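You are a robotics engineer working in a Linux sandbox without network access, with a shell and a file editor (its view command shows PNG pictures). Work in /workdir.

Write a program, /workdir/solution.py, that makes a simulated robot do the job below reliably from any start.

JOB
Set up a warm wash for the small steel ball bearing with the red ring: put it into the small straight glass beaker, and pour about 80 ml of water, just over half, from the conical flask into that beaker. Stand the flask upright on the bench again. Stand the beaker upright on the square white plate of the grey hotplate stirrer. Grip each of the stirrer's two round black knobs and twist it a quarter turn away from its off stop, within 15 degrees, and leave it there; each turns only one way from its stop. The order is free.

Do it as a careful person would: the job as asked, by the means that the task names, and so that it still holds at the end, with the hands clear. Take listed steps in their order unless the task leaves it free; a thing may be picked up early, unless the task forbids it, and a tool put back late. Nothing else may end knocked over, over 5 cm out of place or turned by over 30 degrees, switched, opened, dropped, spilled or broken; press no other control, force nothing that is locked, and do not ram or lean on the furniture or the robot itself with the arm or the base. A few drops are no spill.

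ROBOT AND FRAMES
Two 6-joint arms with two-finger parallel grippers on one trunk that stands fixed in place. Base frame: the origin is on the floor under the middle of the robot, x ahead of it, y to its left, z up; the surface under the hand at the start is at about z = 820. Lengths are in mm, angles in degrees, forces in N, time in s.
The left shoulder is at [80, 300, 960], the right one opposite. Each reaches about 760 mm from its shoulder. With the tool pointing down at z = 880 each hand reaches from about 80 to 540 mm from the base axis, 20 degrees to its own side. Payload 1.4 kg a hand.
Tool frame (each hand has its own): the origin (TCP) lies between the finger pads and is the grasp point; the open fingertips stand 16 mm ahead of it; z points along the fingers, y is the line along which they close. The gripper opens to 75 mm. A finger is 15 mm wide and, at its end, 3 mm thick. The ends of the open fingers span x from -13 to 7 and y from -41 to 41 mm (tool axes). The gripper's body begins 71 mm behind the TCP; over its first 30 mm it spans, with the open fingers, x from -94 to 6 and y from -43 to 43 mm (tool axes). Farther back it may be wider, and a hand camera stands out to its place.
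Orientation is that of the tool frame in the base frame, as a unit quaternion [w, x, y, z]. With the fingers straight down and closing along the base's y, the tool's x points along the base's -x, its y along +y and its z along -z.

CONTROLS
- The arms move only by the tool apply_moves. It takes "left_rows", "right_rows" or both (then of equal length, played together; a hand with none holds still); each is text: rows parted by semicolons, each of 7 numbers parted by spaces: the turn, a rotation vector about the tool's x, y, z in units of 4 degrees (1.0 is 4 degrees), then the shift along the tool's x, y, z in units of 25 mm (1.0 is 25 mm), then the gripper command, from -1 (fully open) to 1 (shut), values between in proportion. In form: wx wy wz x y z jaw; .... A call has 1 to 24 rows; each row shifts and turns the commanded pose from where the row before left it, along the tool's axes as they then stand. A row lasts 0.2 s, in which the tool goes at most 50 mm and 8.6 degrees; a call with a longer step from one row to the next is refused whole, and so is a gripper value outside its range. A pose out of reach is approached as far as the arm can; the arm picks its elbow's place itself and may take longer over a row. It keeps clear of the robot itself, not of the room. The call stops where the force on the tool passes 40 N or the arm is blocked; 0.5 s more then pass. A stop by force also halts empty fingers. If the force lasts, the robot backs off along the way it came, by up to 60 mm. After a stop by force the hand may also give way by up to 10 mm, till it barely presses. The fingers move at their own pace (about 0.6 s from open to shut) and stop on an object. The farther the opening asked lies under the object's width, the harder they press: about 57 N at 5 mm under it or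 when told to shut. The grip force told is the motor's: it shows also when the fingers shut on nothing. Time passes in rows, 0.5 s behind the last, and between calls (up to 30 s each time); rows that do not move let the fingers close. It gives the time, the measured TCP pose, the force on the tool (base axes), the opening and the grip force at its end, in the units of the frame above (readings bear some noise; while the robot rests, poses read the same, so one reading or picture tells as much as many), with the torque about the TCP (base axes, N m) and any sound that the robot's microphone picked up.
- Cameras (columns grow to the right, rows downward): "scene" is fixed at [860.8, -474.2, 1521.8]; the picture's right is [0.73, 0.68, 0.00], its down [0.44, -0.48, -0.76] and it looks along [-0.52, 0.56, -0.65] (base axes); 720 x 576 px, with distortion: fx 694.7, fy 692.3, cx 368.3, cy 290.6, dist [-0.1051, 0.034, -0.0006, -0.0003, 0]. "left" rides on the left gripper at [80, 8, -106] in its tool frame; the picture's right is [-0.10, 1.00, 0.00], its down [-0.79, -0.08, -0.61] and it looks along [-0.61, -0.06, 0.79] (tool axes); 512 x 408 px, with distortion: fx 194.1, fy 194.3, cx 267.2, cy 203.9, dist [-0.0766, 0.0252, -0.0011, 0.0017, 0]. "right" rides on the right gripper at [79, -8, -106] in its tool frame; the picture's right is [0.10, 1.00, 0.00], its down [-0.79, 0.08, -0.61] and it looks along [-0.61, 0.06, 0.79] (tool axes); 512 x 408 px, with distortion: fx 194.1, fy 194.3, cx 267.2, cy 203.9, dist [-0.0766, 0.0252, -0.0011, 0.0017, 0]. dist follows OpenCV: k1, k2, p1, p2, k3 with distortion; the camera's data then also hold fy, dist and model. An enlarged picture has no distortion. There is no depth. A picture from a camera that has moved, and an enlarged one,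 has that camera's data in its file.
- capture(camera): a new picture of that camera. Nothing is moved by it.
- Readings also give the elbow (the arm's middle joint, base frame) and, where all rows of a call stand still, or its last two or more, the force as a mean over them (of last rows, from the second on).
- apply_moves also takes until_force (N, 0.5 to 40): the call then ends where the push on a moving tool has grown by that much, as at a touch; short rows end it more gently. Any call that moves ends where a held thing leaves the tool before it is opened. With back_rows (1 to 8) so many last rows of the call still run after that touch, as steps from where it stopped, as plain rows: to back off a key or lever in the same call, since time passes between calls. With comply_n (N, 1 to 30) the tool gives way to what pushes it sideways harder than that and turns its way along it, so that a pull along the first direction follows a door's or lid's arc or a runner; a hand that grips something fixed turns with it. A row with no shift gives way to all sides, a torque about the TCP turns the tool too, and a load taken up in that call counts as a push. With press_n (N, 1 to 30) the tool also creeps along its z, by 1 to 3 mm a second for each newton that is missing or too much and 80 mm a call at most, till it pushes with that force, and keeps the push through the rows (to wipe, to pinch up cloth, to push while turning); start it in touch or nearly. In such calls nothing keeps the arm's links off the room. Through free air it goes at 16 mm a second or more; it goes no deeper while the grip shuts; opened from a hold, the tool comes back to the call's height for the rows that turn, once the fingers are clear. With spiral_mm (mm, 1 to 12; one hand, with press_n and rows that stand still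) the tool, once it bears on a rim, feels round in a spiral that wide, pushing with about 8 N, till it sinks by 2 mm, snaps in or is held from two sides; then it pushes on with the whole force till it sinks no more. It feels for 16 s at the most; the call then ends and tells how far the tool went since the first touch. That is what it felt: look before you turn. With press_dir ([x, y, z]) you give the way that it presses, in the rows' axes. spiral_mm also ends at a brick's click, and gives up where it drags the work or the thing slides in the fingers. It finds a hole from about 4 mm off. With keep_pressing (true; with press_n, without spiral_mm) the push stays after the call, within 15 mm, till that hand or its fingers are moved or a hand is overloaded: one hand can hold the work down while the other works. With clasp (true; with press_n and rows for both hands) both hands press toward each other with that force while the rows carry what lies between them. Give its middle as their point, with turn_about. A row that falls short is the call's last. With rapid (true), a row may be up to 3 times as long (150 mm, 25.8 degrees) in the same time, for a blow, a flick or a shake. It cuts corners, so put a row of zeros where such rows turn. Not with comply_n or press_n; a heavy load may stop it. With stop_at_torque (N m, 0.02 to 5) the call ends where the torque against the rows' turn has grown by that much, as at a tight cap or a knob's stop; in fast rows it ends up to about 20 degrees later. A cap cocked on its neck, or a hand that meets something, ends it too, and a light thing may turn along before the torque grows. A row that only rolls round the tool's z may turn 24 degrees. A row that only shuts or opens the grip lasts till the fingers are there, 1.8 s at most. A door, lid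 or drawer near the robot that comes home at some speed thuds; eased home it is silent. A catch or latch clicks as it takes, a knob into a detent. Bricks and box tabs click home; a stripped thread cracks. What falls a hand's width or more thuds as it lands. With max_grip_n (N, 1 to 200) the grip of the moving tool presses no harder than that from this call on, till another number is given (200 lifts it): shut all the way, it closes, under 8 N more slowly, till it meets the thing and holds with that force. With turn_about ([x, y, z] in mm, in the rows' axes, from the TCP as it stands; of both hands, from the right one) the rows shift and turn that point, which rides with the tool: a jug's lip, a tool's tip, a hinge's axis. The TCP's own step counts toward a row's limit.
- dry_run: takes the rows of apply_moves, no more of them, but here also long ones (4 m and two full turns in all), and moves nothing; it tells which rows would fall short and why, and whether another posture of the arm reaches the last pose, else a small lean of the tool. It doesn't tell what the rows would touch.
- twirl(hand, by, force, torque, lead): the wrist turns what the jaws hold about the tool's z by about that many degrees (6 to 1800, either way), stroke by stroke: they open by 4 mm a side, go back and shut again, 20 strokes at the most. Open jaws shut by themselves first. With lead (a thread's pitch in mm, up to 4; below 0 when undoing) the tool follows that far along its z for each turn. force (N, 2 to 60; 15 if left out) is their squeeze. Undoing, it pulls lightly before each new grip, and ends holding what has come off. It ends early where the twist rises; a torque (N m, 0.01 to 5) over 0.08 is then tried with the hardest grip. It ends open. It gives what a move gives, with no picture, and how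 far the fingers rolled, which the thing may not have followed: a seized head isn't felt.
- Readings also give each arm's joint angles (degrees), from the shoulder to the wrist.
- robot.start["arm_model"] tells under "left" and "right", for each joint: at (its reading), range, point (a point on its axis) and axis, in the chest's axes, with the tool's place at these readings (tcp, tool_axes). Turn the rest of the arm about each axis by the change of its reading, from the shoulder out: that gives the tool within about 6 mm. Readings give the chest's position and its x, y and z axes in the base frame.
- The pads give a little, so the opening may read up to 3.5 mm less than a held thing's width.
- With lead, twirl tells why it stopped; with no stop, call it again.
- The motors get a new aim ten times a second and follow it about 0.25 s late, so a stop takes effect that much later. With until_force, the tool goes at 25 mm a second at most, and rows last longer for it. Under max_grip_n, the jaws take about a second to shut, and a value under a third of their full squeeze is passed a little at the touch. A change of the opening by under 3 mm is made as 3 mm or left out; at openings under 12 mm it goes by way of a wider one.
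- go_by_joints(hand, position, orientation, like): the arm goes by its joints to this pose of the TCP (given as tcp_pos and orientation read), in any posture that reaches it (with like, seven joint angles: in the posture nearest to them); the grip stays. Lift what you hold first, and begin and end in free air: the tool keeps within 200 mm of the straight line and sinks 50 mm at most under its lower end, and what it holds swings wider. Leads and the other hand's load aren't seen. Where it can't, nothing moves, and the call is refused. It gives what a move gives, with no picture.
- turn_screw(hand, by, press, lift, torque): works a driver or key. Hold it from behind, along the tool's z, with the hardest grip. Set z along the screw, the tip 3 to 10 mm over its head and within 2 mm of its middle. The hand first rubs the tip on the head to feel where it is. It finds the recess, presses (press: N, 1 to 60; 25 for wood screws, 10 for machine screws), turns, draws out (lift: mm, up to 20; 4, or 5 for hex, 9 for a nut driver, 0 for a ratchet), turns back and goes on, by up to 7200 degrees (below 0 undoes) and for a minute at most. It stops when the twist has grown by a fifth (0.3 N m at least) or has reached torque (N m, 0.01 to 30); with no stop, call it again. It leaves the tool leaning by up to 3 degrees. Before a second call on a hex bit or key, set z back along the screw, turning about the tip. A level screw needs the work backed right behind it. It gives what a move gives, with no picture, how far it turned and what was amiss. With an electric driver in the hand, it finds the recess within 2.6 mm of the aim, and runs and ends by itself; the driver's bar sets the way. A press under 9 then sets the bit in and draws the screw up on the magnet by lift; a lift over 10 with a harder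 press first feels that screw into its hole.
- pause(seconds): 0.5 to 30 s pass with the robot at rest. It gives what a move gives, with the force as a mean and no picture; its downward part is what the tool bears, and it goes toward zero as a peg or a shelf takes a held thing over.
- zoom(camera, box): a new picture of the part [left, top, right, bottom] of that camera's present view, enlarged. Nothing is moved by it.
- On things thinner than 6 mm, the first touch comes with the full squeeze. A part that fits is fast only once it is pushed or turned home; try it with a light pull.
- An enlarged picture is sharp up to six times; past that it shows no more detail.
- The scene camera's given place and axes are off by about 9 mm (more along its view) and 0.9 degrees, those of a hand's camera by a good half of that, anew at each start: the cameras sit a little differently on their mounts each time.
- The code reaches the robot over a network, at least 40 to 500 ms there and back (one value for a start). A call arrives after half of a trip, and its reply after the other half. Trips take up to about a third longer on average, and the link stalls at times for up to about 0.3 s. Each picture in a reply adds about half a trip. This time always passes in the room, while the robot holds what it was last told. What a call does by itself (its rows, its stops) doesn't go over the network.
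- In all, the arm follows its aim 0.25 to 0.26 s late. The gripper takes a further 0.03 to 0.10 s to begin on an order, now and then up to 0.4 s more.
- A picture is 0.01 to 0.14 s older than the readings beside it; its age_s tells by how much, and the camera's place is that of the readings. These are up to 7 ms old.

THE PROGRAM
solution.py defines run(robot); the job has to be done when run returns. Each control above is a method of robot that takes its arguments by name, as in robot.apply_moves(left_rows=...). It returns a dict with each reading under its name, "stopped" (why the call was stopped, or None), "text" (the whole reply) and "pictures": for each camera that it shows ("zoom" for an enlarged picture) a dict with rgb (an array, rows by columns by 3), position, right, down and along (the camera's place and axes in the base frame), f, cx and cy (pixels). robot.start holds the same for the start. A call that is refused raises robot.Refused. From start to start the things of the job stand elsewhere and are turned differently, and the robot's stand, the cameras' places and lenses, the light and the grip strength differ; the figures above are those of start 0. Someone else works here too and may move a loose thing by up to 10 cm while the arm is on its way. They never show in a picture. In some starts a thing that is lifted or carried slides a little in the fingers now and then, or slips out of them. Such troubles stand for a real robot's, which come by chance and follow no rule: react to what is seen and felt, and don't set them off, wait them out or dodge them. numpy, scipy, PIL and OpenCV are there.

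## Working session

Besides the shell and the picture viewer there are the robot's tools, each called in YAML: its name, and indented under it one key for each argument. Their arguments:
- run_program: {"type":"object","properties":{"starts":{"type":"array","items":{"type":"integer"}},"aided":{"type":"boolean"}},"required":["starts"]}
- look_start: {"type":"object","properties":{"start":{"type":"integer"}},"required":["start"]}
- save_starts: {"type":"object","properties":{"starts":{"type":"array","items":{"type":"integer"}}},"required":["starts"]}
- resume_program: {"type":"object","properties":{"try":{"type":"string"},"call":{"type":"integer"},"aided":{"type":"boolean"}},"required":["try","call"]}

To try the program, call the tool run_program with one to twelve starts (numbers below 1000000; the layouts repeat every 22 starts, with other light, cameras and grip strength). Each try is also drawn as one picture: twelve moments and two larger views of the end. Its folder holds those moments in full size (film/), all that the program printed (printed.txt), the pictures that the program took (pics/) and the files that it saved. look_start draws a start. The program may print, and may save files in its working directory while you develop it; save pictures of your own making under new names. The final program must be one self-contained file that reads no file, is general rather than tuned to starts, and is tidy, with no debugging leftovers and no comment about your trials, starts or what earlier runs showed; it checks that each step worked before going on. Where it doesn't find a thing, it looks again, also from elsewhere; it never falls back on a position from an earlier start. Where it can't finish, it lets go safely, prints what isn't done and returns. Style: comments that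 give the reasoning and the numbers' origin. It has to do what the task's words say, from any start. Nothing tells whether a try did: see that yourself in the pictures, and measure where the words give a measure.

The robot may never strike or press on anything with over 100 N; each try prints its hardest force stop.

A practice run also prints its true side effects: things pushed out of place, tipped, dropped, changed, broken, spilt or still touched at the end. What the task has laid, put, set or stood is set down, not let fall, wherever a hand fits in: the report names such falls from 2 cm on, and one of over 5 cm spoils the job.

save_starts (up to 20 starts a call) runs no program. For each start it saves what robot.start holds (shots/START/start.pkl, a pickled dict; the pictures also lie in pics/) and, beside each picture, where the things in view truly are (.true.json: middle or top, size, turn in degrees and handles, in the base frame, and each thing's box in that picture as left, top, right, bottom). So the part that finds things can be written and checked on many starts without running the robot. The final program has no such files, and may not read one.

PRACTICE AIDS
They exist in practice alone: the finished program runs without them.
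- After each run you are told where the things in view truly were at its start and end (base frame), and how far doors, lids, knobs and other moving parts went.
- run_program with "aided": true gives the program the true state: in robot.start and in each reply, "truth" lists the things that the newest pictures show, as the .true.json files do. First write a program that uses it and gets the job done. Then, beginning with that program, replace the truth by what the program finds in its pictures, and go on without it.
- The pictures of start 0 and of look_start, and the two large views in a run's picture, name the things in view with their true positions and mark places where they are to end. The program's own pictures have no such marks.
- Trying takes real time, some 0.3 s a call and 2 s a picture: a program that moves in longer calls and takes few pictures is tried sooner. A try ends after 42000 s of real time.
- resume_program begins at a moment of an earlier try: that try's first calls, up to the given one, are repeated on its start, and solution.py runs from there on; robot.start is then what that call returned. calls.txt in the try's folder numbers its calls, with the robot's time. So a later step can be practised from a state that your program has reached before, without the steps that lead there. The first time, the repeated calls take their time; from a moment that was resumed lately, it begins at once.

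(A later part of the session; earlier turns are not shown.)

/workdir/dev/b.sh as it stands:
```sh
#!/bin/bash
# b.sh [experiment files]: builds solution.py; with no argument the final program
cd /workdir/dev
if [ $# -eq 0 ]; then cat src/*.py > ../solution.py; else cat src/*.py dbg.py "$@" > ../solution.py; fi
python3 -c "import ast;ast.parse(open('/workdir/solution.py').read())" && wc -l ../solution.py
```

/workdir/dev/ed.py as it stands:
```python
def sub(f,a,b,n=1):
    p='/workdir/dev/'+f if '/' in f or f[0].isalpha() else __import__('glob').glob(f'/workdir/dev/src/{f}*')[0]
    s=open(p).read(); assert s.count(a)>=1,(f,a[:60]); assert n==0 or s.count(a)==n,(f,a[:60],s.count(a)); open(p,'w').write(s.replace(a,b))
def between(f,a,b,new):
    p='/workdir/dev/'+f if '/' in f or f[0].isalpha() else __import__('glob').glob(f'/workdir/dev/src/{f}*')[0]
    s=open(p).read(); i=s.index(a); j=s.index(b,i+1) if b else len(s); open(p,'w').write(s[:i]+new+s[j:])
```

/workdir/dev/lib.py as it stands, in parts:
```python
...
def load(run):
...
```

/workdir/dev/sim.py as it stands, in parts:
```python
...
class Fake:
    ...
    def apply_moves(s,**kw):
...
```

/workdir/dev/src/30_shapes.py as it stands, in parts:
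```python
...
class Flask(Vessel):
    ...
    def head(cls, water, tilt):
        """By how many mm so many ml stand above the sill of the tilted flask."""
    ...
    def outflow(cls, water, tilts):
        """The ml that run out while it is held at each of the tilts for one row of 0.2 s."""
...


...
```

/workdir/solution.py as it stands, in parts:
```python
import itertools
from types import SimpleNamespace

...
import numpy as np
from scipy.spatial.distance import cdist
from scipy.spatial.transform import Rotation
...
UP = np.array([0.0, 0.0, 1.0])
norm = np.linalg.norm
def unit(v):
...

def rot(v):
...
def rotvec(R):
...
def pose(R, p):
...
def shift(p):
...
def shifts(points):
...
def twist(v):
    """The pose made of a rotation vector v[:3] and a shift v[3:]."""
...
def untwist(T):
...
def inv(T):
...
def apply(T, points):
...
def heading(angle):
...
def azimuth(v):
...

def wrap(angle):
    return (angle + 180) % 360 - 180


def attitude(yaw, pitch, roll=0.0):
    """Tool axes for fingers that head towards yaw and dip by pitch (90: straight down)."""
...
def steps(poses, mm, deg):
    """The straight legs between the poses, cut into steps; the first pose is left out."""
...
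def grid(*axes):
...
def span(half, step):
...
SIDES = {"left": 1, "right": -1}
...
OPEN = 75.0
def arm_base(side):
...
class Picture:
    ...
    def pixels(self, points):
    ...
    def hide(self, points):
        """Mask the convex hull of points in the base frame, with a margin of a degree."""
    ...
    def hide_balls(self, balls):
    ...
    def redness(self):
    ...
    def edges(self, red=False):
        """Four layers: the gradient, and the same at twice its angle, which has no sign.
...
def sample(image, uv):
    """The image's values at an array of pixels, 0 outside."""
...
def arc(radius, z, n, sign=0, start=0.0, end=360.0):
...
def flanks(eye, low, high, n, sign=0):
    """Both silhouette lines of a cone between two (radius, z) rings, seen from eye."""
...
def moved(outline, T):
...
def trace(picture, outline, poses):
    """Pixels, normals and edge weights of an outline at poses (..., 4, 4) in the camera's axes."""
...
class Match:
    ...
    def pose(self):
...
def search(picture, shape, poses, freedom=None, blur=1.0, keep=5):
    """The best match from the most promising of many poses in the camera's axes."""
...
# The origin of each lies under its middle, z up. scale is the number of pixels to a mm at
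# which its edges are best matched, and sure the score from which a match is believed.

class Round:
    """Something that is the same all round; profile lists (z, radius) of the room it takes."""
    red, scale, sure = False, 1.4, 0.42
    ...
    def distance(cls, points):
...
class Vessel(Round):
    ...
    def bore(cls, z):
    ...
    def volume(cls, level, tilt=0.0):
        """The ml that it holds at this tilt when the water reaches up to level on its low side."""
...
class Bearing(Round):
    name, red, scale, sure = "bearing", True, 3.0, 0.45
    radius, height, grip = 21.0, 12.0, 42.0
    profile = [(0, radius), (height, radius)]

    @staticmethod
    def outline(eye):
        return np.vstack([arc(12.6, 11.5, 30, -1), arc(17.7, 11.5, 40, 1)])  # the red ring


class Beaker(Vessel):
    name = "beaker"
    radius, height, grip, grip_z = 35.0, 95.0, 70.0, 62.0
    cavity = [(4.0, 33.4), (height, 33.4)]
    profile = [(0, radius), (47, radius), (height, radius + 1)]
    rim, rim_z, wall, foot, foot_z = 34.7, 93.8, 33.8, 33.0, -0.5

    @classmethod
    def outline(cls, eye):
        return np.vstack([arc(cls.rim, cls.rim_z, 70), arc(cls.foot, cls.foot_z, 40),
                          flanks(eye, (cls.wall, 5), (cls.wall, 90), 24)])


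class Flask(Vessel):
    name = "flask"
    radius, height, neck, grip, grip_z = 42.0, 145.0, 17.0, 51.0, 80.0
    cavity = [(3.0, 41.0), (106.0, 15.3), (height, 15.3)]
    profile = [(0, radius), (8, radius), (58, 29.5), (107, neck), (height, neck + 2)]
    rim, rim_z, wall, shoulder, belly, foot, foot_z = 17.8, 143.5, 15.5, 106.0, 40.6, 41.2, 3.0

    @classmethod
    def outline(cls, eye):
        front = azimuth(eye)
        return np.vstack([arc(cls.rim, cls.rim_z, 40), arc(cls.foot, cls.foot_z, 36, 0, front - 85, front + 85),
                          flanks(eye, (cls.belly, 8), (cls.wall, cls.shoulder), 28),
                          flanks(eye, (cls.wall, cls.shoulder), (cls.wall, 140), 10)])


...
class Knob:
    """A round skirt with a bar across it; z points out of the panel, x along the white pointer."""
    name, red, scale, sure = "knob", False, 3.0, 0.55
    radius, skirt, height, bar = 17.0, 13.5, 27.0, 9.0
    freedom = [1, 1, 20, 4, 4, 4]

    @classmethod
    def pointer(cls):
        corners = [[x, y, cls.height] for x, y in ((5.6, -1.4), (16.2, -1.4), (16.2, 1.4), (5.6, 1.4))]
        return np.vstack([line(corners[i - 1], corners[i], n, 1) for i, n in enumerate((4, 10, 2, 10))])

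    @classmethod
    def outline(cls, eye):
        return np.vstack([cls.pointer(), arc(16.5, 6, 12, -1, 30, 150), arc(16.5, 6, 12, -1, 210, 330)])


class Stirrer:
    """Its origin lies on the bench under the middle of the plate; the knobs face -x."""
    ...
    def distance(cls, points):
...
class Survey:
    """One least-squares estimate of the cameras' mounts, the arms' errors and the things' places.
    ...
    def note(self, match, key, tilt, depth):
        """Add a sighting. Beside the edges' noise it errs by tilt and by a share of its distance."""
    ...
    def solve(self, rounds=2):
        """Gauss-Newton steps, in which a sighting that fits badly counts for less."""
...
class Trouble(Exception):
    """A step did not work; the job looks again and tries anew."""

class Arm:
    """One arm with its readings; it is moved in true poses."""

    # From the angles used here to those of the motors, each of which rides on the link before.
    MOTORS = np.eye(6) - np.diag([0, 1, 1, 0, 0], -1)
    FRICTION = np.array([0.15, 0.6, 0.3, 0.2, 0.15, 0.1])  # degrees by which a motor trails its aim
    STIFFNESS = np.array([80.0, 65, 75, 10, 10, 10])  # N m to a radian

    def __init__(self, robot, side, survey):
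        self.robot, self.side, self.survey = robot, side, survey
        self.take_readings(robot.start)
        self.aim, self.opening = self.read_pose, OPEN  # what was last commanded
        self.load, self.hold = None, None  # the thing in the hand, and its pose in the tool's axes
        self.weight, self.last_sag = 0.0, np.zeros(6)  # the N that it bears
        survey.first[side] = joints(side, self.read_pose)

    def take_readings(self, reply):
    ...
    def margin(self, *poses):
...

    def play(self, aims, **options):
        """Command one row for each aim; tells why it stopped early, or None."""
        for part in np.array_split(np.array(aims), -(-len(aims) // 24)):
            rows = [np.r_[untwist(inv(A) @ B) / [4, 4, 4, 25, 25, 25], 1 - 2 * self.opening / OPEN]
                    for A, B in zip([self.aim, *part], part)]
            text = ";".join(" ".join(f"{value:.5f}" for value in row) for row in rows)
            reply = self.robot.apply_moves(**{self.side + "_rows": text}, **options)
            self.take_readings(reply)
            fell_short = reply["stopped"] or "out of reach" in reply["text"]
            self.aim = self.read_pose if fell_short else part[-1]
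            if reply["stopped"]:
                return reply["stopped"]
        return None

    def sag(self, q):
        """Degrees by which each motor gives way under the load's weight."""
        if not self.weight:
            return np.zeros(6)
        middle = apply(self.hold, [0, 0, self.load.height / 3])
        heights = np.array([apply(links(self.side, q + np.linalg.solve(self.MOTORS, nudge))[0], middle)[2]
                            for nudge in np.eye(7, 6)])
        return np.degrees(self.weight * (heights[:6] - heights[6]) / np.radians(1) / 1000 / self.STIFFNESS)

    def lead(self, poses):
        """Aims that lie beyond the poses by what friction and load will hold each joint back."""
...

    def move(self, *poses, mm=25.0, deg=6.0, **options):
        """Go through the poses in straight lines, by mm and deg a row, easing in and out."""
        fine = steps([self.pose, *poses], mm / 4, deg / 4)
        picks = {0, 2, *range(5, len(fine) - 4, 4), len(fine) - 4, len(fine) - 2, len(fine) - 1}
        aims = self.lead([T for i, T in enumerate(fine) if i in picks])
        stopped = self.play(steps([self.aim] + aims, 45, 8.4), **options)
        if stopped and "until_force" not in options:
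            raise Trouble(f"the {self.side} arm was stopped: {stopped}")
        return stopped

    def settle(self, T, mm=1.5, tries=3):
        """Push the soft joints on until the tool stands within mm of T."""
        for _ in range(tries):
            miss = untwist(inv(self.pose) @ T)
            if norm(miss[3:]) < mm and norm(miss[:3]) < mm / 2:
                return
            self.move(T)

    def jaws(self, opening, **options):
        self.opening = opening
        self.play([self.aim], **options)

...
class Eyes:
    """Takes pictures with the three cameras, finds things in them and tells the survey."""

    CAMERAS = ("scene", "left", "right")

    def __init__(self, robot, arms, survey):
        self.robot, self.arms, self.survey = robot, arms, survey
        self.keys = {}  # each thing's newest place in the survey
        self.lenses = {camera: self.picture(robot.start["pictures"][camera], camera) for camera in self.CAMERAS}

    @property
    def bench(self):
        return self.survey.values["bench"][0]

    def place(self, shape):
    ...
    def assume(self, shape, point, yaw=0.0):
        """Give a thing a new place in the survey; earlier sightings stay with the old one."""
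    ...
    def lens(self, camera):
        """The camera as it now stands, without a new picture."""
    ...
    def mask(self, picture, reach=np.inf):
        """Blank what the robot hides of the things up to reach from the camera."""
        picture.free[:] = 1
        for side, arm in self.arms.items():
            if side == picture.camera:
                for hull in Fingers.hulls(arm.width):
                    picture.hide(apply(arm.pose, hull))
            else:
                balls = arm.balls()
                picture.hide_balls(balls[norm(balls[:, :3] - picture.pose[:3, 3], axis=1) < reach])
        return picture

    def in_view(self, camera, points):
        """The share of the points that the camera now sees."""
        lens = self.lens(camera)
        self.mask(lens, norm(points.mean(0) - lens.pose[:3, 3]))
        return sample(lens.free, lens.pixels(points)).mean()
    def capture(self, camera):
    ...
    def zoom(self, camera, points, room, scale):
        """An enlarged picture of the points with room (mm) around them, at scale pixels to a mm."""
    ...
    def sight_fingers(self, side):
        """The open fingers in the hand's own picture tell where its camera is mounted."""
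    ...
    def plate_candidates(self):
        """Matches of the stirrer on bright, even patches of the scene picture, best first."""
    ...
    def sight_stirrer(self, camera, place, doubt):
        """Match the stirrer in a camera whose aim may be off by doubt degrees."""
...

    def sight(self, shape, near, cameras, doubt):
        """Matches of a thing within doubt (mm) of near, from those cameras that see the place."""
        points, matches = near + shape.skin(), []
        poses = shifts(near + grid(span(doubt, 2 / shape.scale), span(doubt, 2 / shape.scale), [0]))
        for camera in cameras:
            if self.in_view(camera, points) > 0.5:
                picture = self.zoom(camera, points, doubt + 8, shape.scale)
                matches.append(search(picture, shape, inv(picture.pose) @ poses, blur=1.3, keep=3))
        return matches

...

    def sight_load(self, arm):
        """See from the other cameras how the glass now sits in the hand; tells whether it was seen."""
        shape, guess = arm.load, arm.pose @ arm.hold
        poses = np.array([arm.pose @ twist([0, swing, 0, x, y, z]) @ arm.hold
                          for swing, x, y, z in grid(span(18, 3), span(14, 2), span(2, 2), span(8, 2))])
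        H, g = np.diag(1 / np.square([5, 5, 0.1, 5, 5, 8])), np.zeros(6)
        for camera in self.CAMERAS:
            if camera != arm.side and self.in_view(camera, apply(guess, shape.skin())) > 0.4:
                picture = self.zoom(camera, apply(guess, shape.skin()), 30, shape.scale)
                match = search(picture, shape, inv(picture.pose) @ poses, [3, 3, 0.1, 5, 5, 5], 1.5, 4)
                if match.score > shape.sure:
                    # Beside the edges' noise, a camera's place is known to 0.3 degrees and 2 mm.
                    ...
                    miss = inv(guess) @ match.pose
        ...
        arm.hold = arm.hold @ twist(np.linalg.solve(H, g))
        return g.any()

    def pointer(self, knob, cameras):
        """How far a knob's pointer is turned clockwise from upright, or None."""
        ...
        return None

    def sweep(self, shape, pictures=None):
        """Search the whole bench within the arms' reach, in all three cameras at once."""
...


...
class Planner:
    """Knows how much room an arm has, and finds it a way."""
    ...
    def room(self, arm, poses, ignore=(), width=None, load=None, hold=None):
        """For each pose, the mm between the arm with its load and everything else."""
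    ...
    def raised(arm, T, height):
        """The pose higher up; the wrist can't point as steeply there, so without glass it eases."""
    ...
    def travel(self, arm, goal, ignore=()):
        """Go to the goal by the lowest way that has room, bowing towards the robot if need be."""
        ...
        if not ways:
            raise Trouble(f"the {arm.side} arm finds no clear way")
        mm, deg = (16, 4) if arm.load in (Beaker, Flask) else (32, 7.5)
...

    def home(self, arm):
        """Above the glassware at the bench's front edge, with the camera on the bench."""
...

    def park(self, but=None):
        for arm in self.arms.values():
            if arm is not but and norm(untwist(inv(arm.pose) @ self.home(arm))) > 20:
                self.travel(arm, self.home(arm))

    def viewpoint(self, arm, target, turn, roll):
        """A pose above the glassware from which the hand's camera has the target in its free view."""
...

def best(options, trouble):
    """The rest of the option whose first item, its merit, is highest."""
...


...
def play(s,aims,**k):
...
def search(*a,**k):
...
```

```bash
cd /workdir/dev && cp -r src builds/src_012 && cat > src/70_hands.py <<'E'

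# ---------------------------------------------------------------- taking and setting down

class Hands:
    """Finds loose things, takes them and sets them down."""

    def __init__(self, arms, eyes, planner):
        self.arms, self.eyes, self.planner = arms, eyes, planner

    def look_around(self, targets, look):
        """Repeat a look until it gives something, with the free hands aimed at each target in turn."""
        found = look()
        for (target, turn), arm in itertools.product(targets, self.arms.values()):
            if not found and not arm.load:
                with contextlib.suppress(NoRoom):
                    self.planner.travel(arm, self.planner.viewpoint(arm, target, turn, 0))
                    found = look()
                self.planner.travel(arm, self.planner.home(arm))
        return found

    def locate(self, shape):
        """Look where the thing was last seen, then all over the bench; tells how far it has moved."""
        eyes = self.eyes
        last = [eyes.spot(shape)] if shape in eyes.keys else []
        targets = [(spot, turn) for spot in last for turn in (0, 20)]
        targets += [(np.array([480, y, eyes.bench]), 0) for y in (0, -350, 350)]
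        if not self.look_around(targets, lambda: last and eyes.look(shape) or eyes.sweep(shape)):
            raise Trouble(f"the {shape.name} is not to be seen")
        return norm(eyes.spot(shape) - last[0]) if last else 0.0

    @staticmethod
    def grasp(shape, yaw, pitch):
        """The tool's pose on a thing that stands at the origin, and the way back from it."""
        R = attitude(yaw, pitch)
        if shape is Bearing:  # the last 10 mm of the pads hold it, their corner 2 mm off the bench
            return pose(R, np.r_[-10 * R[:2, 2], 2 - R[2] @ [7, 0, 16]]), 30 * UP
        # No lower than leaves the camera, which hangs under the hand, 10 mm over the bench.
        return pose(R, max(shape.grip_z, 10 - R[2] @ [100, 0, -100]) * UP - 3 * heading(yaw)), -62 * heading(yaw)

    def usual_hold(self, shape, pitch):
        return inv(self.grasp(shape, 0, pitch)[0])

    def grasps(self, shape, arm, pitch):
        """Options (merit, arm, yaw, pitch) to take the thing where it stands."""
        spot = self.eyes.spot(shape)
        ahead = azimuth(spot - arm_base(arm.side))
        for turn in span(72, 12):
            grasp, back = self.grasp(shape, ahead + turn, pitch)
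            poses = [shift(spot + way) @ grasp for way in (0 * UP, back / 2, back, 30 * UP)]
            merit = self.planner.merit(arm, poses, [shape], width=shape.opening)
            yield merit - (abs(turn) + abs(ahead)) / 10, arm, ahead + turn, pitch

    def take(self, shape, contents=0.0, use=lambda arm, hold: 0.0):
        """Grip and lift a thing with so many grams in it; use tells what a hold is worth afterwards."""
        eyes, planner, options = self.eyes, self.planner, []
        self.locate(shape)
        for arm, (pitch, cost) in itertools.product(self.arms.values(), shape.pitches.items()):
            merit, *way = max(self.grasps(shape, arm, pitch), key=lambda option: option[0])
            if merit > -np.inf:
                options.append((merit + use(arm, self.usual_hold(shape, pitch)) - cost, *way))
        arm, yaw, pitch = best(options, f"no hand has room to take the {shape.name} and use it")
        grasp, back = self.grasp(shape, yaw, pitch)
        arm.opening = shape.opening
        # Things may be moved while the arm is on its way, so all are looked at again from close by.
        planner.travel(arm, planner.raised(arm, shift(eyes.spot(shape) + back) @ grasp, 70))
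        eyes.review(but=shape)
        eyes.confirm(shape)
        if planner.room(arm, [shift(eyes.spot(shape) + way) @ grasp for way in (0 * UP, back)], [shape]).min() < 0:
            raise Trouble(f"something has come in the way of the {shape.name}")
        planner.travel(arm, shift(eyes.spot(shape) + back) @ grasp)
        eyes.confirm(shape, arm)
        arm.back = back @ grasp[:3, :3]
        if shape is Beaker:  # 2.5 mm to spare on each side: line up just before the pads pass it
            arm.move(shift(eyes.spot(shape) + 0.6 * back) @ grasp, mm=12)
            eyes.confirm(shape, arm)
            arm.settle(shift(eyes.spot(shape) + 0.6 * back) @ grasp, 1.0)
        goal = shift(eyes.spot(shape)) @ grasp
        arm.move(goal, mm=10)
        arm.settle(goal, 2.0, 2)
        arm.jaws(0)
        if abs(arm.width - shape.grip) > 7:  # the pads give by up to 3.5 mm
            raise Trouble(f"the hand has missed the {shape.name}")
        arm.load, arm.hold = shape, inv(arm.pose) @ shift(eyes.spot(shape))
        arm.hold[1, 3] -= apply(arm.hold, grasp[2, 3] * UP)[1]  # the pads have centred it
        arm.grams = shape.grams + contents
        arm.move(shift(25 * UP) @ goal, mm=8)
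        return arm

    @staticmethod
    def upright(hold, spot, yaw):
        """The tool's pose that stands its load on the spot, with the fingers heading towards yaw."""
        tool = inv(hold)
        return pose(rot([0, 0, yaw + 90 - azimuth(tool[:3, 1])]), spot) @ tool

    def free_spots(self, shape, room):
        """Spots on the bench, those first that have this room around them and lie near the thing's own.

        None is nearer to the bench's front edge than a thing has been seen to stand.
        """
        eyes, own = self.eyes, np.r_[self.eyes.spot(shape)[:2], self.eyes.bench]
        spots = own + grid(span(140, 20), span(400, 20), [0])
        spots = spots[spots[:, 0] > min(eyes.spot(other)[0] for other in eyes.keys) - 1]
        gaps = np.min([other.distance(apply(inv(eyes.place(other)), spots + 8 * UP))
                       for other in eyes.keys if other is not shape], 0) - shape.radius
        return spots[np.argsort(norm(spots - own, axis=1) + 10 * np.maximum(room - gaps, 0))]

    def set_down(self, arm, spots):
        """Stand the load on the first of the spots where the arm has room for it."""
        shape, options = arm.load, []
        for spot in spots[:40]:
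            for turn in span(72, 12):
                yaw = azimuth(spot - arm_base(arm.side)) + turn
                T = self.upright(arm.hold, spot + 12 * UP, yaw)
                merit = self.planner.merit(arm, [T, T @ shift(arm.back)], width=shape.opening)
                options.append((merit - abs(turn) / 10, spot, yaw))
            if max(option[0] for option in options) > -np.inf:
                break
        spot, yaw = best(options, f"there is no room to set the {shape.name} down")
        self.planner.travel(arm, self.upright(arm.hold, spot + 25 * UP, yaw))
        if shape is not Bearing:  # it may have slid in the fingers
            self.eyes.sight_load(arm)
        goal = self.upright(arm.hold, spot, yaw)
        arm.move(shift(8 * UP) @ goal, mm=6, deg=2)
        arm.settle(shift(8 * UP) @ goal, 3.0, 2)
        arm.move(goal, mm=4)
        arm.grams = 0.0  # the soft arm now sinks until the surface bears the load
        arm.move(shift(-2 * UP) @ goal, mm=4)
        self.eyes.assume(shape, np.r_[(arm.pose @ arm.hold)[:2, 3], spot[2]])
        arm.let_go(shape.opening)

    def free(self):
        """Set down whatever is held, draw the fingers back and park both arms."""
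        for arm in self.arms.values():
            if arm.load:
                self.set_down(arm, self.free_spots(arm.load, 50))
            elif arm.back is not None:
                arm.let_go(OPEN)
        self.planner.park()

E
rm src/70_job.py; cat > src/80_job.py <<'E'

# ---------------------------------------------------------------- the job

class Job:
    WATER = 80.0  # ml, as asked
    LEEWAY = 7.0  # ml: 2 mm of level in the beaker, twice what the gauge errs by
    QUARTER = 90.0
    KNOB_LEEWAY = 7.0  # half of the 15 degrees allowed; the rest is for the reading

    def __init__(self, robot):
        self.robot, self.survey = robot, Survey()
        self.arms = {side: Arm(robot, side, self.survey) for side in SIDES}
        self.eyes = Eyes(robot, self.arms, self.survey)
        self.planner = Planner(self.arms, self.eyes)
        self.hands = Hands(self.arms, self.eyes, self.planner)
        self.supply, self.poured = None, 0.0  # ml in the flask at first, and in the beaker now
        self.tilt_error = 0.0  # degrees by which the flask has proved to tilt further than reckoned
        self.bearing_in = False
        self.turned = [0.0, 0.0]  # each knob's angle from its stop

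    # ------------------------------------------------------------ getting to know the bench

    def get_ready(self):
        """Straight up out of the glassware first, as nothing is known of it yet."""
        for arm in self.arms.values():
            seen = self.eyes.sight_fingers(arm.side)
            arm.move(pose(attitude(0, 80), np.r_[arm.pose[:2, 3], self.eyes.bench + 182]), self.planner.home(arm))
            if not seen:
                self.eyes.sight_fingers(arm.side)

    def first_sight_of_stirrer(self):
        """A white square in the scene picture counts when a hand's camera sees the stirrer there too."""
        eyes = self.eyes
        for candidate in eyes.plate_candidates():
            matches = [eyes.sight_stirrer(side, candidate.pose, 10) for side in SIDES]
            matches = [match for match in matches if match.score > Stirrer.sure]
            if matches:
                eyes.assume(Stirrer, np.r_[candidate.pose[:2, 3], eyes.bench], rotvec(candidate.pose)[2])
                for match in matches + [eyes.sight_stirrer("scene", candidate.pose, 1)]:
                    self.survey.note(match, eyes.keys[Stirrer], 0.4, 0.005)
                self.survey.solve(4)
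                return True
        return False

    def survey_bench(self):
        eyes = self.eyes
        targets = [(np.array([650, y, eyes.bench + Stirrer.height]), 0) for y in (0, -250, 250)]
        if not self.hands.look_around(targets, self.first_sight_of_stirrer):
            raise Trouble("the stirrer is not to be seen")
        # Views with the wrist rolled either way tell the joints' errors from those of the camera's mount.
        for arm in self.arms.values():
            for turn, roll in ((-15, 55), (15, -55)):
                arm.move(self.planner.viewpoint(arm, apply(eyes.place(Stirrer), [-70, 0, 80]), turn, roll))
                match = eyes.sight_stirrer(arm.side, eyes.place(Stirrer), 8)
                if match.score > Stirrer.sure:
                    self.survey.note(match, eyes.keys[Stirrer], 0.4, 0.005)
                    self.survey.solve()
            arm.move(self.planner.home(arm))
        pictures = [eyes.capture(camera) for camera in Eyes.CAMERAS]
        missing = [shape for shape in (Bearing, Flask, Beaker, Jug) if not eyes.sweep(shape, pictures)]
        for shape in missing:
            if shape is not Jug:
                with contextlib.suppress(Trouble):  # the step that needs it will tell
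                    self.hands.locate(shape)

    # ------------------------------------------------------------ the water

    def gauge_supply(self):
        """80 ml are just over half of it, so it is sought within 50 ml of 155."""
        amounts = np.arange(105.0, 205.0)
        votes = self.eyes.water_line(Flask, amounts)
        if votes.max() > Eyes.CLEAR_LINE:
            self.supply = amounts[np.argmax(votes)]
        return self.supply

    def gauge_poured(self):
        """The beaker's level tells it; the flask's has to agree within 10 ml, if it can be seen."""
        amounts = np.arange(15.0, self.supply - 10)
        in_beaker = self.eyes.water_line(Beaker, amounts + self.bearing_in * Bearing.ml)
        in_flask = maximum_filter1d(self.eyes.water_line(Flask, self.supply - amounts), 21)
        likeliest = np.argmax(in_beaker + in_flask - 0.1 * ((amounts - self.poured) / 30) ** 2)
        if in_beaker[likeliest] < Eyes.CLEAR_LINE:
            return False
        # By Flask.outflow a degree more of tilt pours some 6 ml more.
        self.tilt_error += np.clip((amounts[likeliest] - self.poured) / 6, -2, 2)
        self.poured = amounts[likeliest]
        return True

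    def pouring(self, hold, yaw, aside, height, tilt):
        """The tool's pose with the flask tilted; the lip comes over the beaker before water runs.

        It ends 12 mm short of the middle, as the stream carries on by up to 35 mm, and sinks as
        the neck levels out, which keeps the neck height mm over the rim.
        """
        towards, tilts = heading(yaw + aside), [0, 60, 76, 90]
        lip = (self.eyes.spot(Beaker) + (Beaker.height + height + np.interp(tilt, tilts, [70, 16, 6, 0])) * UP
               - np.interp(tilt, tilts, [85, 20, 12, 12]) * towards)
        standing = self.hands.upright(hold, -Flask.height * UP - Flask.neck * towards, yaw)
        return pose(rot(tilt * np.cross(UP, towards)), lip) @ standing

    def pours(self, arm, hold):
        """Options (merit, yaw, aside, height) to pour; the lower the lip, the fewer drops fly."""
        beaker = self.eyes.spot(Beaker)
        for turn, aside in grid(span(60, 15), [-90, -70, -50, 50, 70, 90]):
            yaw = azimuth(beaker - arm_base(arm.side)) + turn
            for height in (10, 18, 26, 36):
                poses = [self.pouring(hold, yaw, aside, height, tilt) for tilt in (0, 20, 40, 60, 76, 98)]
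                merit = self.planner.merit(arm, poses, [Beaker], width=Flask.grip, load=Flask, hold=hold)
                if merit > -np.inf:
                    balls = np.vstack([arm.balls(T, Flask.grip) for T in poses])
                    if min(Beaker.distance(balls[:, :3] - beaker) - balls[:, 3]) > 10:
                        yield merit - abs(turn) / 10 - height / 2, yaw, aside, height
                        break

    def stroke(self, amount):
        """The tilts, one for each row of a call, that pour this amount.

        A trickle scatters drops from the lip, so the water goes in one steady stream: 2.2 s down,
        1.6 s still, 1 s back. Within one call the network can't stretch these times.
        """
        water = self.supply - self.poured
        brink = next(tilt for tilt in range(62, 100) if Flask.head(water, tilt + 4) > 0)
        strokes = [np.interp(np.arange(25), [0, 11, 19, 24], [brink, peak, peak, brink - 2])
                   for peak in np.arange(brink + 4, 100, 0.25)]
        return min(strokes, key=lambda tilts: abs(Flask.outflow(water, tilts) - amount)) - self.tilt_error

    def bring_to_beaker(self, arm, options, first_pose):
        """Carry the load up to the beaker, following it if it is moved; gives the option taken."""
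        for _ in range(3):
            plan = best(options(arm, arm.hold), f"there is no room to bring the {arm.load.name} over the beaker")
            self.planner.travel(arm, first_pose(*plan))
            if self.hands.locate(Beaker) < Eyes.MOVED:
                return plan
        raise Trouble("the beaker keeps being moved")

    def pour(self, amount):
        arm = self.hands.take(Flask, self.supply - self.poured, lambda *held: worth(self.pours(*held)))
        self.eyes.sight_load(arm)
        plan = self.bring_to_beaker(arm, self.pours, lambda *plan: self.pouring(arm.hold, *plan, 0))
        tilts = self.stroke(amount)

        def tilted(tilt):
            return self.pouring(arm.hold, *plan, tilt)
        try:
            arm.move(*map(tilted, range(0, 51, 10)), mm=14, deg=4)
            self.eyes.sight_load(arm)
            arm.move(*map(tilted, (50, 60, tilts[0])), mm=10, deg=2.5)
            arm.settle(tilted(tilts[0]), 3.0, 2)
            self.poured += amount
            arm.play(arm.lead(map(tilted, tilts[1:])))
            arm.grams -= amount
        finally:  # whatever happened, the flask leaves the beaker the way it came
            tilt = np.degrees(np.arccos((arm.pose @ arm.hold)[2, 2]))
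            arm.move(*map(tilted, np.linspace(min(tilt, 60), 0, 7)), mm=14, deg=4)
        self.hands.set_down(arm, self.flask_spots())

    def fill_beaker(self):
        eyes, hands = self.eyes, self.hands
        for _ in range(4):
            hands.free()
            hands.locate(Beaker)
            if not self.supply:
                hands.locate(Flask)
                if not hands.look_around([(eyes.spot(Flask), turn) for turn in (0, 20)], self.gauge_supply):
                    raise Trouble("the water in the flask is not to be seen")
            if self.poured:
                if not hands.look_around([(eyes.spot(Beaker), turn) for turn in (0, 20)], self.gauge_poured):
                    raise Trouble("the water in the beaker is not to be seen")
            if self.poured >= self.WATER - self.LEEWAY:
                return print(f"The beaker holds {self.poured:.0f} ml of water.")
            self.pour(self.WATER - self.poured)
        raise Trouble("too little water has come out")

    def flask_spots(self):
        """Free spots near the flask's own, outside the lane in which a hand swings round the knobs."""
        spots = self.hands.free_spots(Flask, 90)
        return spots[abs(apply(inv(self.eyes.place(Stirrer)), spots)[:, 1]) > 240]

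    def stand_flask(self):
        """It is found only if it stands upright; it is moved only if it is in the way of the knobs."""
        self.hands.locate(Flask)
        if any(worth(self.knob_grips(index, [Beaker, Bearing])) == -np.inf for index in (0, 1)):
            self.hands.set_down(self.hands.take(Flask, self.WATER), self.flask_spots())
            self.hands.free()
            self.hands.locate(Flask)

    # ------------------------------------------------------------ the bearing

    def releases(self, arm, hold):
        """Options (merit, pose) to hold the bearing flat in the mouth of a beaker at the origin.

        The fingers are wedges: with the bearing 14 mm in, they still have room to open. From there
        it sinks into the water, which is why that is poured first.
        """
        spot = self.eyes.spot(Beaker)
        for turn in span(60, 15):
            T = self.hands.upright(hold, (Beaker.height - 14) * UP, azimuth(spot - arm_base(arm.side)) + turn)
            poses = [shift(spot + height * UP) @ T for height in (0, 40)]
            yield self.planner.merit(arm, poses, [Beaker], width=Bearing.grip) - abs(turn) / 10, T

    def drop_bearing(self):
        eyes = self.eyes
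        arm = self.hands.take(Bearing, 0.0, lambda *held: worth(self.releases(*held)))
        release, = self.bring_to_beaker(arm, self.releases, lambda T: shift(eyes.spot(Beaker) + 40 * UP) @ T)
        goal = shift(eyes.spot(Beaker)) @ release
        arm.move(shift(22 * UP) @ goal, mm=8)
        arm.settle(shift(22 * UP) @ goal)
        arm.back = 40 * UP @ goal[:3, :3]
        arm.move(goal, mm=6)
        arm.let_go(Bearing.grip + 4)

    def put_bearing_in(self):
        eyes, hands = self.eyes, self.hands
        hands.locate(Beaker)
        if not eyes.red_in_beaker():
            self.drop_bearing()
            hands.free()
            hands.locate(Beaker)
            if not hands.look_around([(eyes.spot(Beaker), 0)], eyes.red_in_beaker):
                raise Trouble("the bearing is not to be seen in the beaker")
        self.bearing_in = True
        eyes.keys.pop(Bearing, None)

    # ------------------------------------------------------------ the beaker

    def take_beaker(self, *use):
        return self.hands.take(Beaker, self.poured + self.bearing_in * Bearing.grams, *use)

    def make_room(self):
        """Stand the beaker where the tilted flask has room all round it."""
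        self.hands.set_down(self.take_beaker(), self.hands.free_spots(Beaker, Flask.height))

    def plate_spots(self, arm, hold):
        """The spots that the arm reaches with the whole foot on the plate, from its middle outwards."""
        middle = self.eyes.spot(Stirrer) + Stirrer.height * UP
        yaw = azimuth(middle - arm_base(arm.side))
        spots = [middle - short * heading(yaw) for short in range(0, 50, 2)]
        return [spot for spot in spots if arm.margin(self.hands.upright(hold, spot + 25 * UP, yaw)) > 8]

    def beaker_is_on(self):
        self.hands.locate(Beaker)
        spot = apply(inv(self.eyes.place(Stirrer)), self.eyes.spot(Beaker))
        return abs(spot[:2]).max() < Stirrer.radius - Beaker.radius

    def put_beaker_on(self):
        def use(arm, hold):
            spots = self.plate_spots(arm, hold)
            return -norm((spots[0] - self.eyes.spot(Stirrer))[:2]) ** 2 / 60 if spots else -np.inf
        if not self.beaker_is_on():
            arm = self.take_beaker(use)
            self.hands.set_down(arm, self.plate_spots(arm, arm.hold))
            self.hands.free()
            if not self.beaker_is_on():
                raise Trouble("the beaker does not stand on the plate")

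    # ------------------------------------------------------------ the knobs

    @staticmethod
    def on_knob(place, lean, angle, off=0.0):
        """The tool's pose with its tips on the bar, 2.5 mm off the skirt, when the knob is turned by angle.

        It leans within the bar's plane, so that the camera under the hand clears the bench.
        """
        R = rot([0, 180 + lean, 0])
        return place @ twist([0, 0, -angle, 0, 0, off]) @ pose(R, (Knob.skirt + 2.5) * UP - R @ [-6, 0, 16])

    def knob_grips(self, index, ignore=()):
        """Options (merit, arm, lean) to make the quarter turn."""
        place = self.eyes.place(Stirrer) @ Stirrer.knobs[index]
        for arm, lean in itertools.product(self.arms.values(), (20, 25, 30, 35)):
            poses = [self.on_knob(place, lean, *at) for at in ((0, 45), (0, 0), (30, 0), (60, 0), (95, 0), (95, 45))]
            yield self.planner.merit(arm, poses, [Stirrer, *ignore], width=Knob.opening) - lean / 5, arm, lean

    def turn_knob(self, index):
        """Both knobs have their scales clockwise from the stop, at which the pointer stands upright."""
        self.eyes.review()
        arm, lean = best(self.knob_grips(index), "no hand has room at the knob")
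        place = self.eyes.place(Stirrer) @ Stirrer.knobs[index]
        arm.opening = Knob.opening
        self.planner.travel(arm, self.on_knob(place, lean, self.turned[index], 45))
        for _ in range(4):
            self.turned[index], place = self.eyes.pointer(place, arm)
            if abs(self.turned[index] - self.QUARTER) < self.KNOB_LEEWAY:
                return
            first = max(self.turned[index], 3)  # so that the jaws never press it against its stop
            grip, before = self.on_knob(place, lean, first), self.on_knob(place, lean, first, 45)
            arm.back = (inv(grip) @ before)[:3, 3]
            arm.move(before, grip, mm=10)
            arm.settle(grip, 2.0, 2)
            arm.jaws(0)
            if abs(arm.width - Knob.bar) < 4:
                arm.move(*[self.on_knob(place, lean, angle) for angle in np.linspace(first, self.QUARTER, 16)], deg=6)
            arm.let_go(Knob.opening)
        raise Trouble("the knob does not follow the hand")

    # ------------------------------------------------------------ the whole

    def attempt(self, step, *arguments, tries=4):
        """Each step begins with free hands, looks what is left to do and ends by checking its work."""
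        for _ in range(tries):
            try:
                self.hands.free()
                step(*arguments)
                return True
            except (Trouble, self.robot.Refused) as trouble:
                print(f"Trouble: {trouble}.")
        return False

    def do(self):
        """Gives for each part of the job whether it is done."""
        self.get_ready()
        if not self.attempt(self.survey_bench):
            return {"the whole job": False}
        water, bearing = self.attempt(self.fill_beaker), self.attempt(self.put_bearing_in)
        if not (water and bearing) and self.attempt(self.make_room):
            water = water or self.attempt(self.fill_beaker)
            bearing = bearing or self.attempt(self.put_bearing_in)
        return {"about 80 ml of water in the beaker": water and self.poured < self.WATER + 2 * self.LEEWAY,
                "the bearing in the beaker": bearing,
                "the beaker on the plate": self.attempt(self.put_beaker_on),
                "the flask upright on the bench": self.attempt(self.stand_flask),
                "the quarter turn of the left knob": self.attempt(self.turn_knob, 0),
                "the quarter turn of the right knob": self.attempt(self.turn_knob, 1),
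                "the hands empty and clear": self.attempt(self.hands.free)}


def run(robot):
    undone = [part for part, done in Job(robot).do().items() if not done]
    print("Not done: " + "; ".join(undone) + "." if undone else "The job is done.")
E
python3 - <<'E'
from ed import *
sub('10',"import itertools\n","import contextlib\nimport itertools\n")
sub('10',"from scipy.spatial.distance","from scipy.ndimage import maximum_filter1d\nfrom scipy.spatial.distance")
sub('10','''def wrap(angle):
    return (angle + 180) % 360 - 180


''','')
# shapes
sub('30',"""# which its edges are best matched, and sure the score from which a match is believed.
""","""# which its edges are best matched, and sure the score from which a match is believed.
# A thing is taken with the jaws at opening, where it is grip wide and grip_z high; pitches gives
# the dips of the fingers that may be used, each with what it costs in the planner's merit.
""")
sub('30',"    radius, height, grip = 21.0, 12.0, 42.0\n","""    radius, height, grams, ml = 21.0, 12.0, 70.0, 12.9
    opening, grip = 66.0, 42.0
    pitches = {72: 0, 62: 2, 52: 4, 42: 7}  # steep fingers take the least room in the beaker's mouth
""")
sub('30',"    radius, height, grip, grip_z = 35.0, 95.0, 70.0, 62.0\n","""    radius, height, grams = 35.0, 95.0, 90.0
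    opening, grip, grip_z = OPEN, 70.0, 62.0
    pitches = {13: 10, 17: 4, 21: 1, 25: 0, 35: 7}  # flatter reaches further, but holds it near the rim
""")
sub('30',"    radius, height, neck, grip, grip_z = 42.0, 145.0, 17.0, 51.0, 80.0\n    weir, film = 0.5, 1.5\n","""    radius, height, neck, grams = 42.0, 145.0, 17.0, 90.0
    opening, grip, grip_z = OPEN, 50.0, 80.0  # by the cone, so that the neck can come down to the rim
    pitches = {16: 2, 25: 0, 35: 6}
    # A round weir passes about sqrt(g * bore) * head^2, here in ml/s; a film stays behind the lip.
    weir, film = 0.5, 1.7
""")
sub('30',"""        return np.vstack([arc(cls.rim, cls.rim_z, 70), arc(cls.foot, cls.foot_z, 40),
                          flanks(eye, (cls.wall, 5), (cls.wall, 90), 24)])""","""        front = azimuth(eye)  # water hides the far side of the foot
        return np.vstack([arc(cls.rim, cls.rim_z, 64), arc(cls.foot, cls.foot_z, 32, 0, front - 90, front + 90),
                          flanks(eye, (cls.wall, 5), (cls.wall, 90), 24)])""")
sub('30',"radius, skirt, height, bar = 17.0, 13.5, 27.0, 9.0","radius, skirt, height, bar, opening = 17.0, 13.5, 27.0, 9.0, 50.0")
# arm
sub('50','''class Arm:''','''class NoRoom(Trouble):
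    """No pose or way was found; nothing has moved."""


class Arm:''')
sub('50',"""        self.weight, self.last_sag = 0.0, np.zeros(6)  # the N that it bears
""","""        self.grams, self.last_sag = 0.0, np.zeros(6)  # what the hand bears, and gives way by
        self.back = None  # while the fingers are around something: their way out, in the tool's axes
""")
between('50','    def play(self','    def sag(','''    def play(self, aims):
        """Command one row for each aim, and feel after each call whether the load is still there."""
        for part in np.array_split(np.array(aims), -(-len(aims) // 24)):
            rows = [np.r_[untwist(inv(A) @ B) / [4, 4, 4, 25, 25, 25], 1 - 2 * self.opening / OPEN]
                    for A, B in zip([self.aim, *part], part)]
            text = ";".join(" ".join(f"{value:.5f}" for value in row) for row in rows)
            reply = self.robot.apply_moves(**{self.side + "_rows": text})
            self.take_readings(reply)
            fell_short = reply["stopped"] or "out of reach" in reply["text"]
            self.aim = self.read_pose if fell_short else part[-1]
            if self.load and self.width < 8:  # shut jaws close as soon as nothing is between them
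                lost, self.load, self.grams = self.load, None, 0.0
                raise Trouble(f"the {lost.name} has slipped out of the hand")
            if reply["stopped"]:
                raise Trouble(f"the {self.side} arm was stopped ({reply['stopped']})")

''')
sub('50',"if not self.weight:","if not self.grams:")
sub('50',"return np.degrees(self.weight * (heights[:6] - heights[6]) / np.radians(1) / 1000 / self.STIFFNESS)",
 "levers = (heights[:6] - heights[6]) / np.radians(1) / 1000\n        return np.degrees(0.0098 * self.grams * levers / self.STIFFNESS)")
sub('50',"def move(self, *poses, mm=25.0, deg=6.0, **options):","def move(self, *poses, mm=32.0, deg=7.5):")
between('50',"        stopped = self.play(steps","    def settle","        self.play(steps([self.aim] + aims, 45, 8.4))  # a row may go 50 mm and 8.6 degrees\n\n")
between('50',"    def jaws(",None,'''    def jaws(self, opening):
        self.opening = opening
        self.play([self.aim])

    def let_go(self, opening):
        self.load, self.grams = None, 0.0
        self.jaws(opening)
        back, self.back = self.back, None
        self.move(self.pose @ shift(back), mm=10)

''')
# eyes
sub('60','''    CAMERAS = ("scene", "left", "right")
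''','''    CAMERAS = ("scene", "left", "right")
    MOVED = 15.0  # mm; the cameras disagree about a place by up to half of this
    CLEAR_LINE = 0.28  # a water line shows along more than a third of the near wall
''')
sub('60','''                picture.hide_balls(balls[norm(balls[:, :3] - picture.pose[:3, 3], axis=1) < reach])
''','''                picture.hide_balls(balls[norm(balls[:, :3] - picture.pose[:3, 3], axis=1) < reach])
            if arm.load:
                skin = apply(arm.pose @ arm.hold, arm.load.skin())
                middle = apply(inv(picture.pose), skin.mean(0))
                if middle[2] > 0.5 * norm(middle) and norm(middle) < reach - 10:
                    picture.hide(skin)
''')
sub('60','"""Blank what the robot hides of','"""Blank what the robot and its load hide of')
between('60','    def sight(self','    def sight_load','''    def sight(self, shape, near, cameras):
        """Matches of a thing close to a point, from those cameras that see the place."""
        points, matches, offsets = near + shape.skin(), [], span(self.MOVED, 2 / shape.scale)
        for camera in cameras:
            if self.in_view(camera, points) > 0.6:
                picture = self.zoom(camera, points, self.MOVED + 8, shape.scale)
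                poses = inv(picture.pose) @ shifts(near + grid(offsets, offsets, [0]))
                matches.append(search(picture, shape, poses, blur=1.3, keep=3))
        return matches

    def look(self, shape, near=None, cameras=CAMERAS):
        """Look whether the thing stands near that point, and if so note its place.

        Parts of an outline fit one picture by chance, so the other cameras have to bear it out.
        """
        near = self.spot(shape) if near is None else near
        seen = sorted(self.sight(shape, near, cameras), key=lambda match: -match.score * match.seen)
        matches = [match for match in seen if match.score > 0.85 * shape.sure
                   and norm((match.pose - seen[0].pose)[:2, 3]) < self.MOVED
                   and norm(match.pose[:2, 3] - near[:2]) < 1.5 * self.MOVED]
        if not matches or np.mean([match.score for match in seen[:2]]) < shape.sure:
            return []
        self.assume(shape, np.r_[matches[0].pose[:2, 3], near[2]])
        for match in matches:
            self.survey.note(match, self.keys[shape], 2.0, 0.02)
        self.survey.solve()
        return matches

    def confirm(self, shape, arm=None):
        """See that the thing is still there: by the arm's own camera if it can, as that errs with the hand."""
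        if not (arm and self.look(shape, cameras=[arm.side]) or self.look(shape)):
            self.sweep(shape)
            raise Trouble(f"the {shape.name} is no longer where it was")

    def review(self, but=None):
        """Bring the places of the loose things up to date, as far as they are in view."""
        for shape in (Bearing, Beaker, Flask):
            if shape is not but and shape in self.keys and not self.look(shape):
                self.sweep(shape)

    def water_line(self, vessel, amounts):
        """For each amount in ml, how clearly its line shows on the near wall (0 to 0.8)."""
        heights = np.arange(5.0, vessel.height)
        levels, votes = np.interp(amounts, [vessel.volume(z) for z in heights], heights), []
        for match in self.look(vessel):
            front = azimuth(inv(match.T)[:3, 3])
            rings = np.vstack([arc(vessel.bore(z), z, 40, 0, front - 70, front + 70) for z in levels])
            uv, _, weights = trace(match.picture, rings, match.T)
            votes.append(np.minimum((sample(match.picture.edges(), uv) * weights).sum(1), 0.8).reshape(-1, 40).mean(1))
        return np.mean(votes, 0) if votes else np.zeros(len(amounts))

    def red_in_beaker(self):
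        """Whether a tenth of the red ring's 480 mm2 shows through the lower half of the beaker."""
        points = self.spot(Beaker) + Beaker.skin() * [1, 1, 0.4]
        for camera in self.CAMERAS:
            if self.in_view(camera, points) > 0.6:
                picture = self.zoom(camera, points, 10, Bearing.scale)
                inside = cv2.fillConvexPoly(0 * picture.free, cv2.convexHull(picture.pixels(points).astype(np.int32)), 1)
                pixel = apply(inv(picture.pose), points.mean(0))[2] / picture.f[0]
                return (inside * picture.free * (picture.redness() > 10)).sum() * pixel ** 2 > 48
        return False

''')
between('60','    def pointer(self','    def sweep','''    def pointer(self, place, arm):
        """How far the knob's pointer is turned clockwise from upright, and its place as the arm sees it."""
        poses = np.concatenate([place @ shifts(grid(span(8, 0.7), span(8, 0.7), [0])) @ twist([0, 0, -angle, 0, 0, 0])
                                for angle in range(-20, 200, 5)])
        points = apply(place, arc(Knob.radius, Knob.height, 12)[:, :3])
        for camera in sorted(self.CAMERAS, key=lambda camera: camera != arm.side):
            if unit(apply(inv(place), self.lens(camera).pose[:3, 3]))[2] > 0.45 and self.in_view(camera, points) > 0.8:
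                picture = self.zoom(camera, points, 25, Knob.scale)
                match = search(picture, Knob, inv(picture.pose) @ poses, blur=1.2, keep=3)
                if match.score > Knob.sure:
                    seen = inv(place) @ match.pose
                    return -azimuth(seen[:3, 0]), place @ shift(seen[:3, 3] * (camera == arm.side))
        raise Trouble("the knob's pointer is not to be seen")

''')
sub('60','"""See from the other cameras how the glass now sits in the hand; tells whether it was seen."""','"""See from the other cameras how the glass now sits in the hand."""')
sub('60',"        return g.any()\n","")
# planner
sub('65','raise Trouble(f"the {arm.side} arm finds','raise NoRoom(f"the {arm.side} arm finds')
sub('65','''    def park(self, but=None):
        for arm in self.arms.values():
            if arm is not but and norm''','''    def park(self):
        for arm in self.arms.values():
            if norm''')
between('65','def best(',None,'''def worth(options):
    """The highest merit among options, each of which begins with its merit."""
    return max((option[0] for option in options), default=-np.inf)


def best(options, trouble):
    """The rest of the option with the highest merit."""
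    merit, *rest = max(options, key=lambda option: option[0], default=[-np.inf])
    if merit == -np.inf:
        raise NoRoom(trouble)
    return rest

''')
E
./b.sh; python3 -m pyflakes ../solution.py 2>&1 | head
```

```text
1541 ../solution.py
python3.13: No module named pyflakes
```

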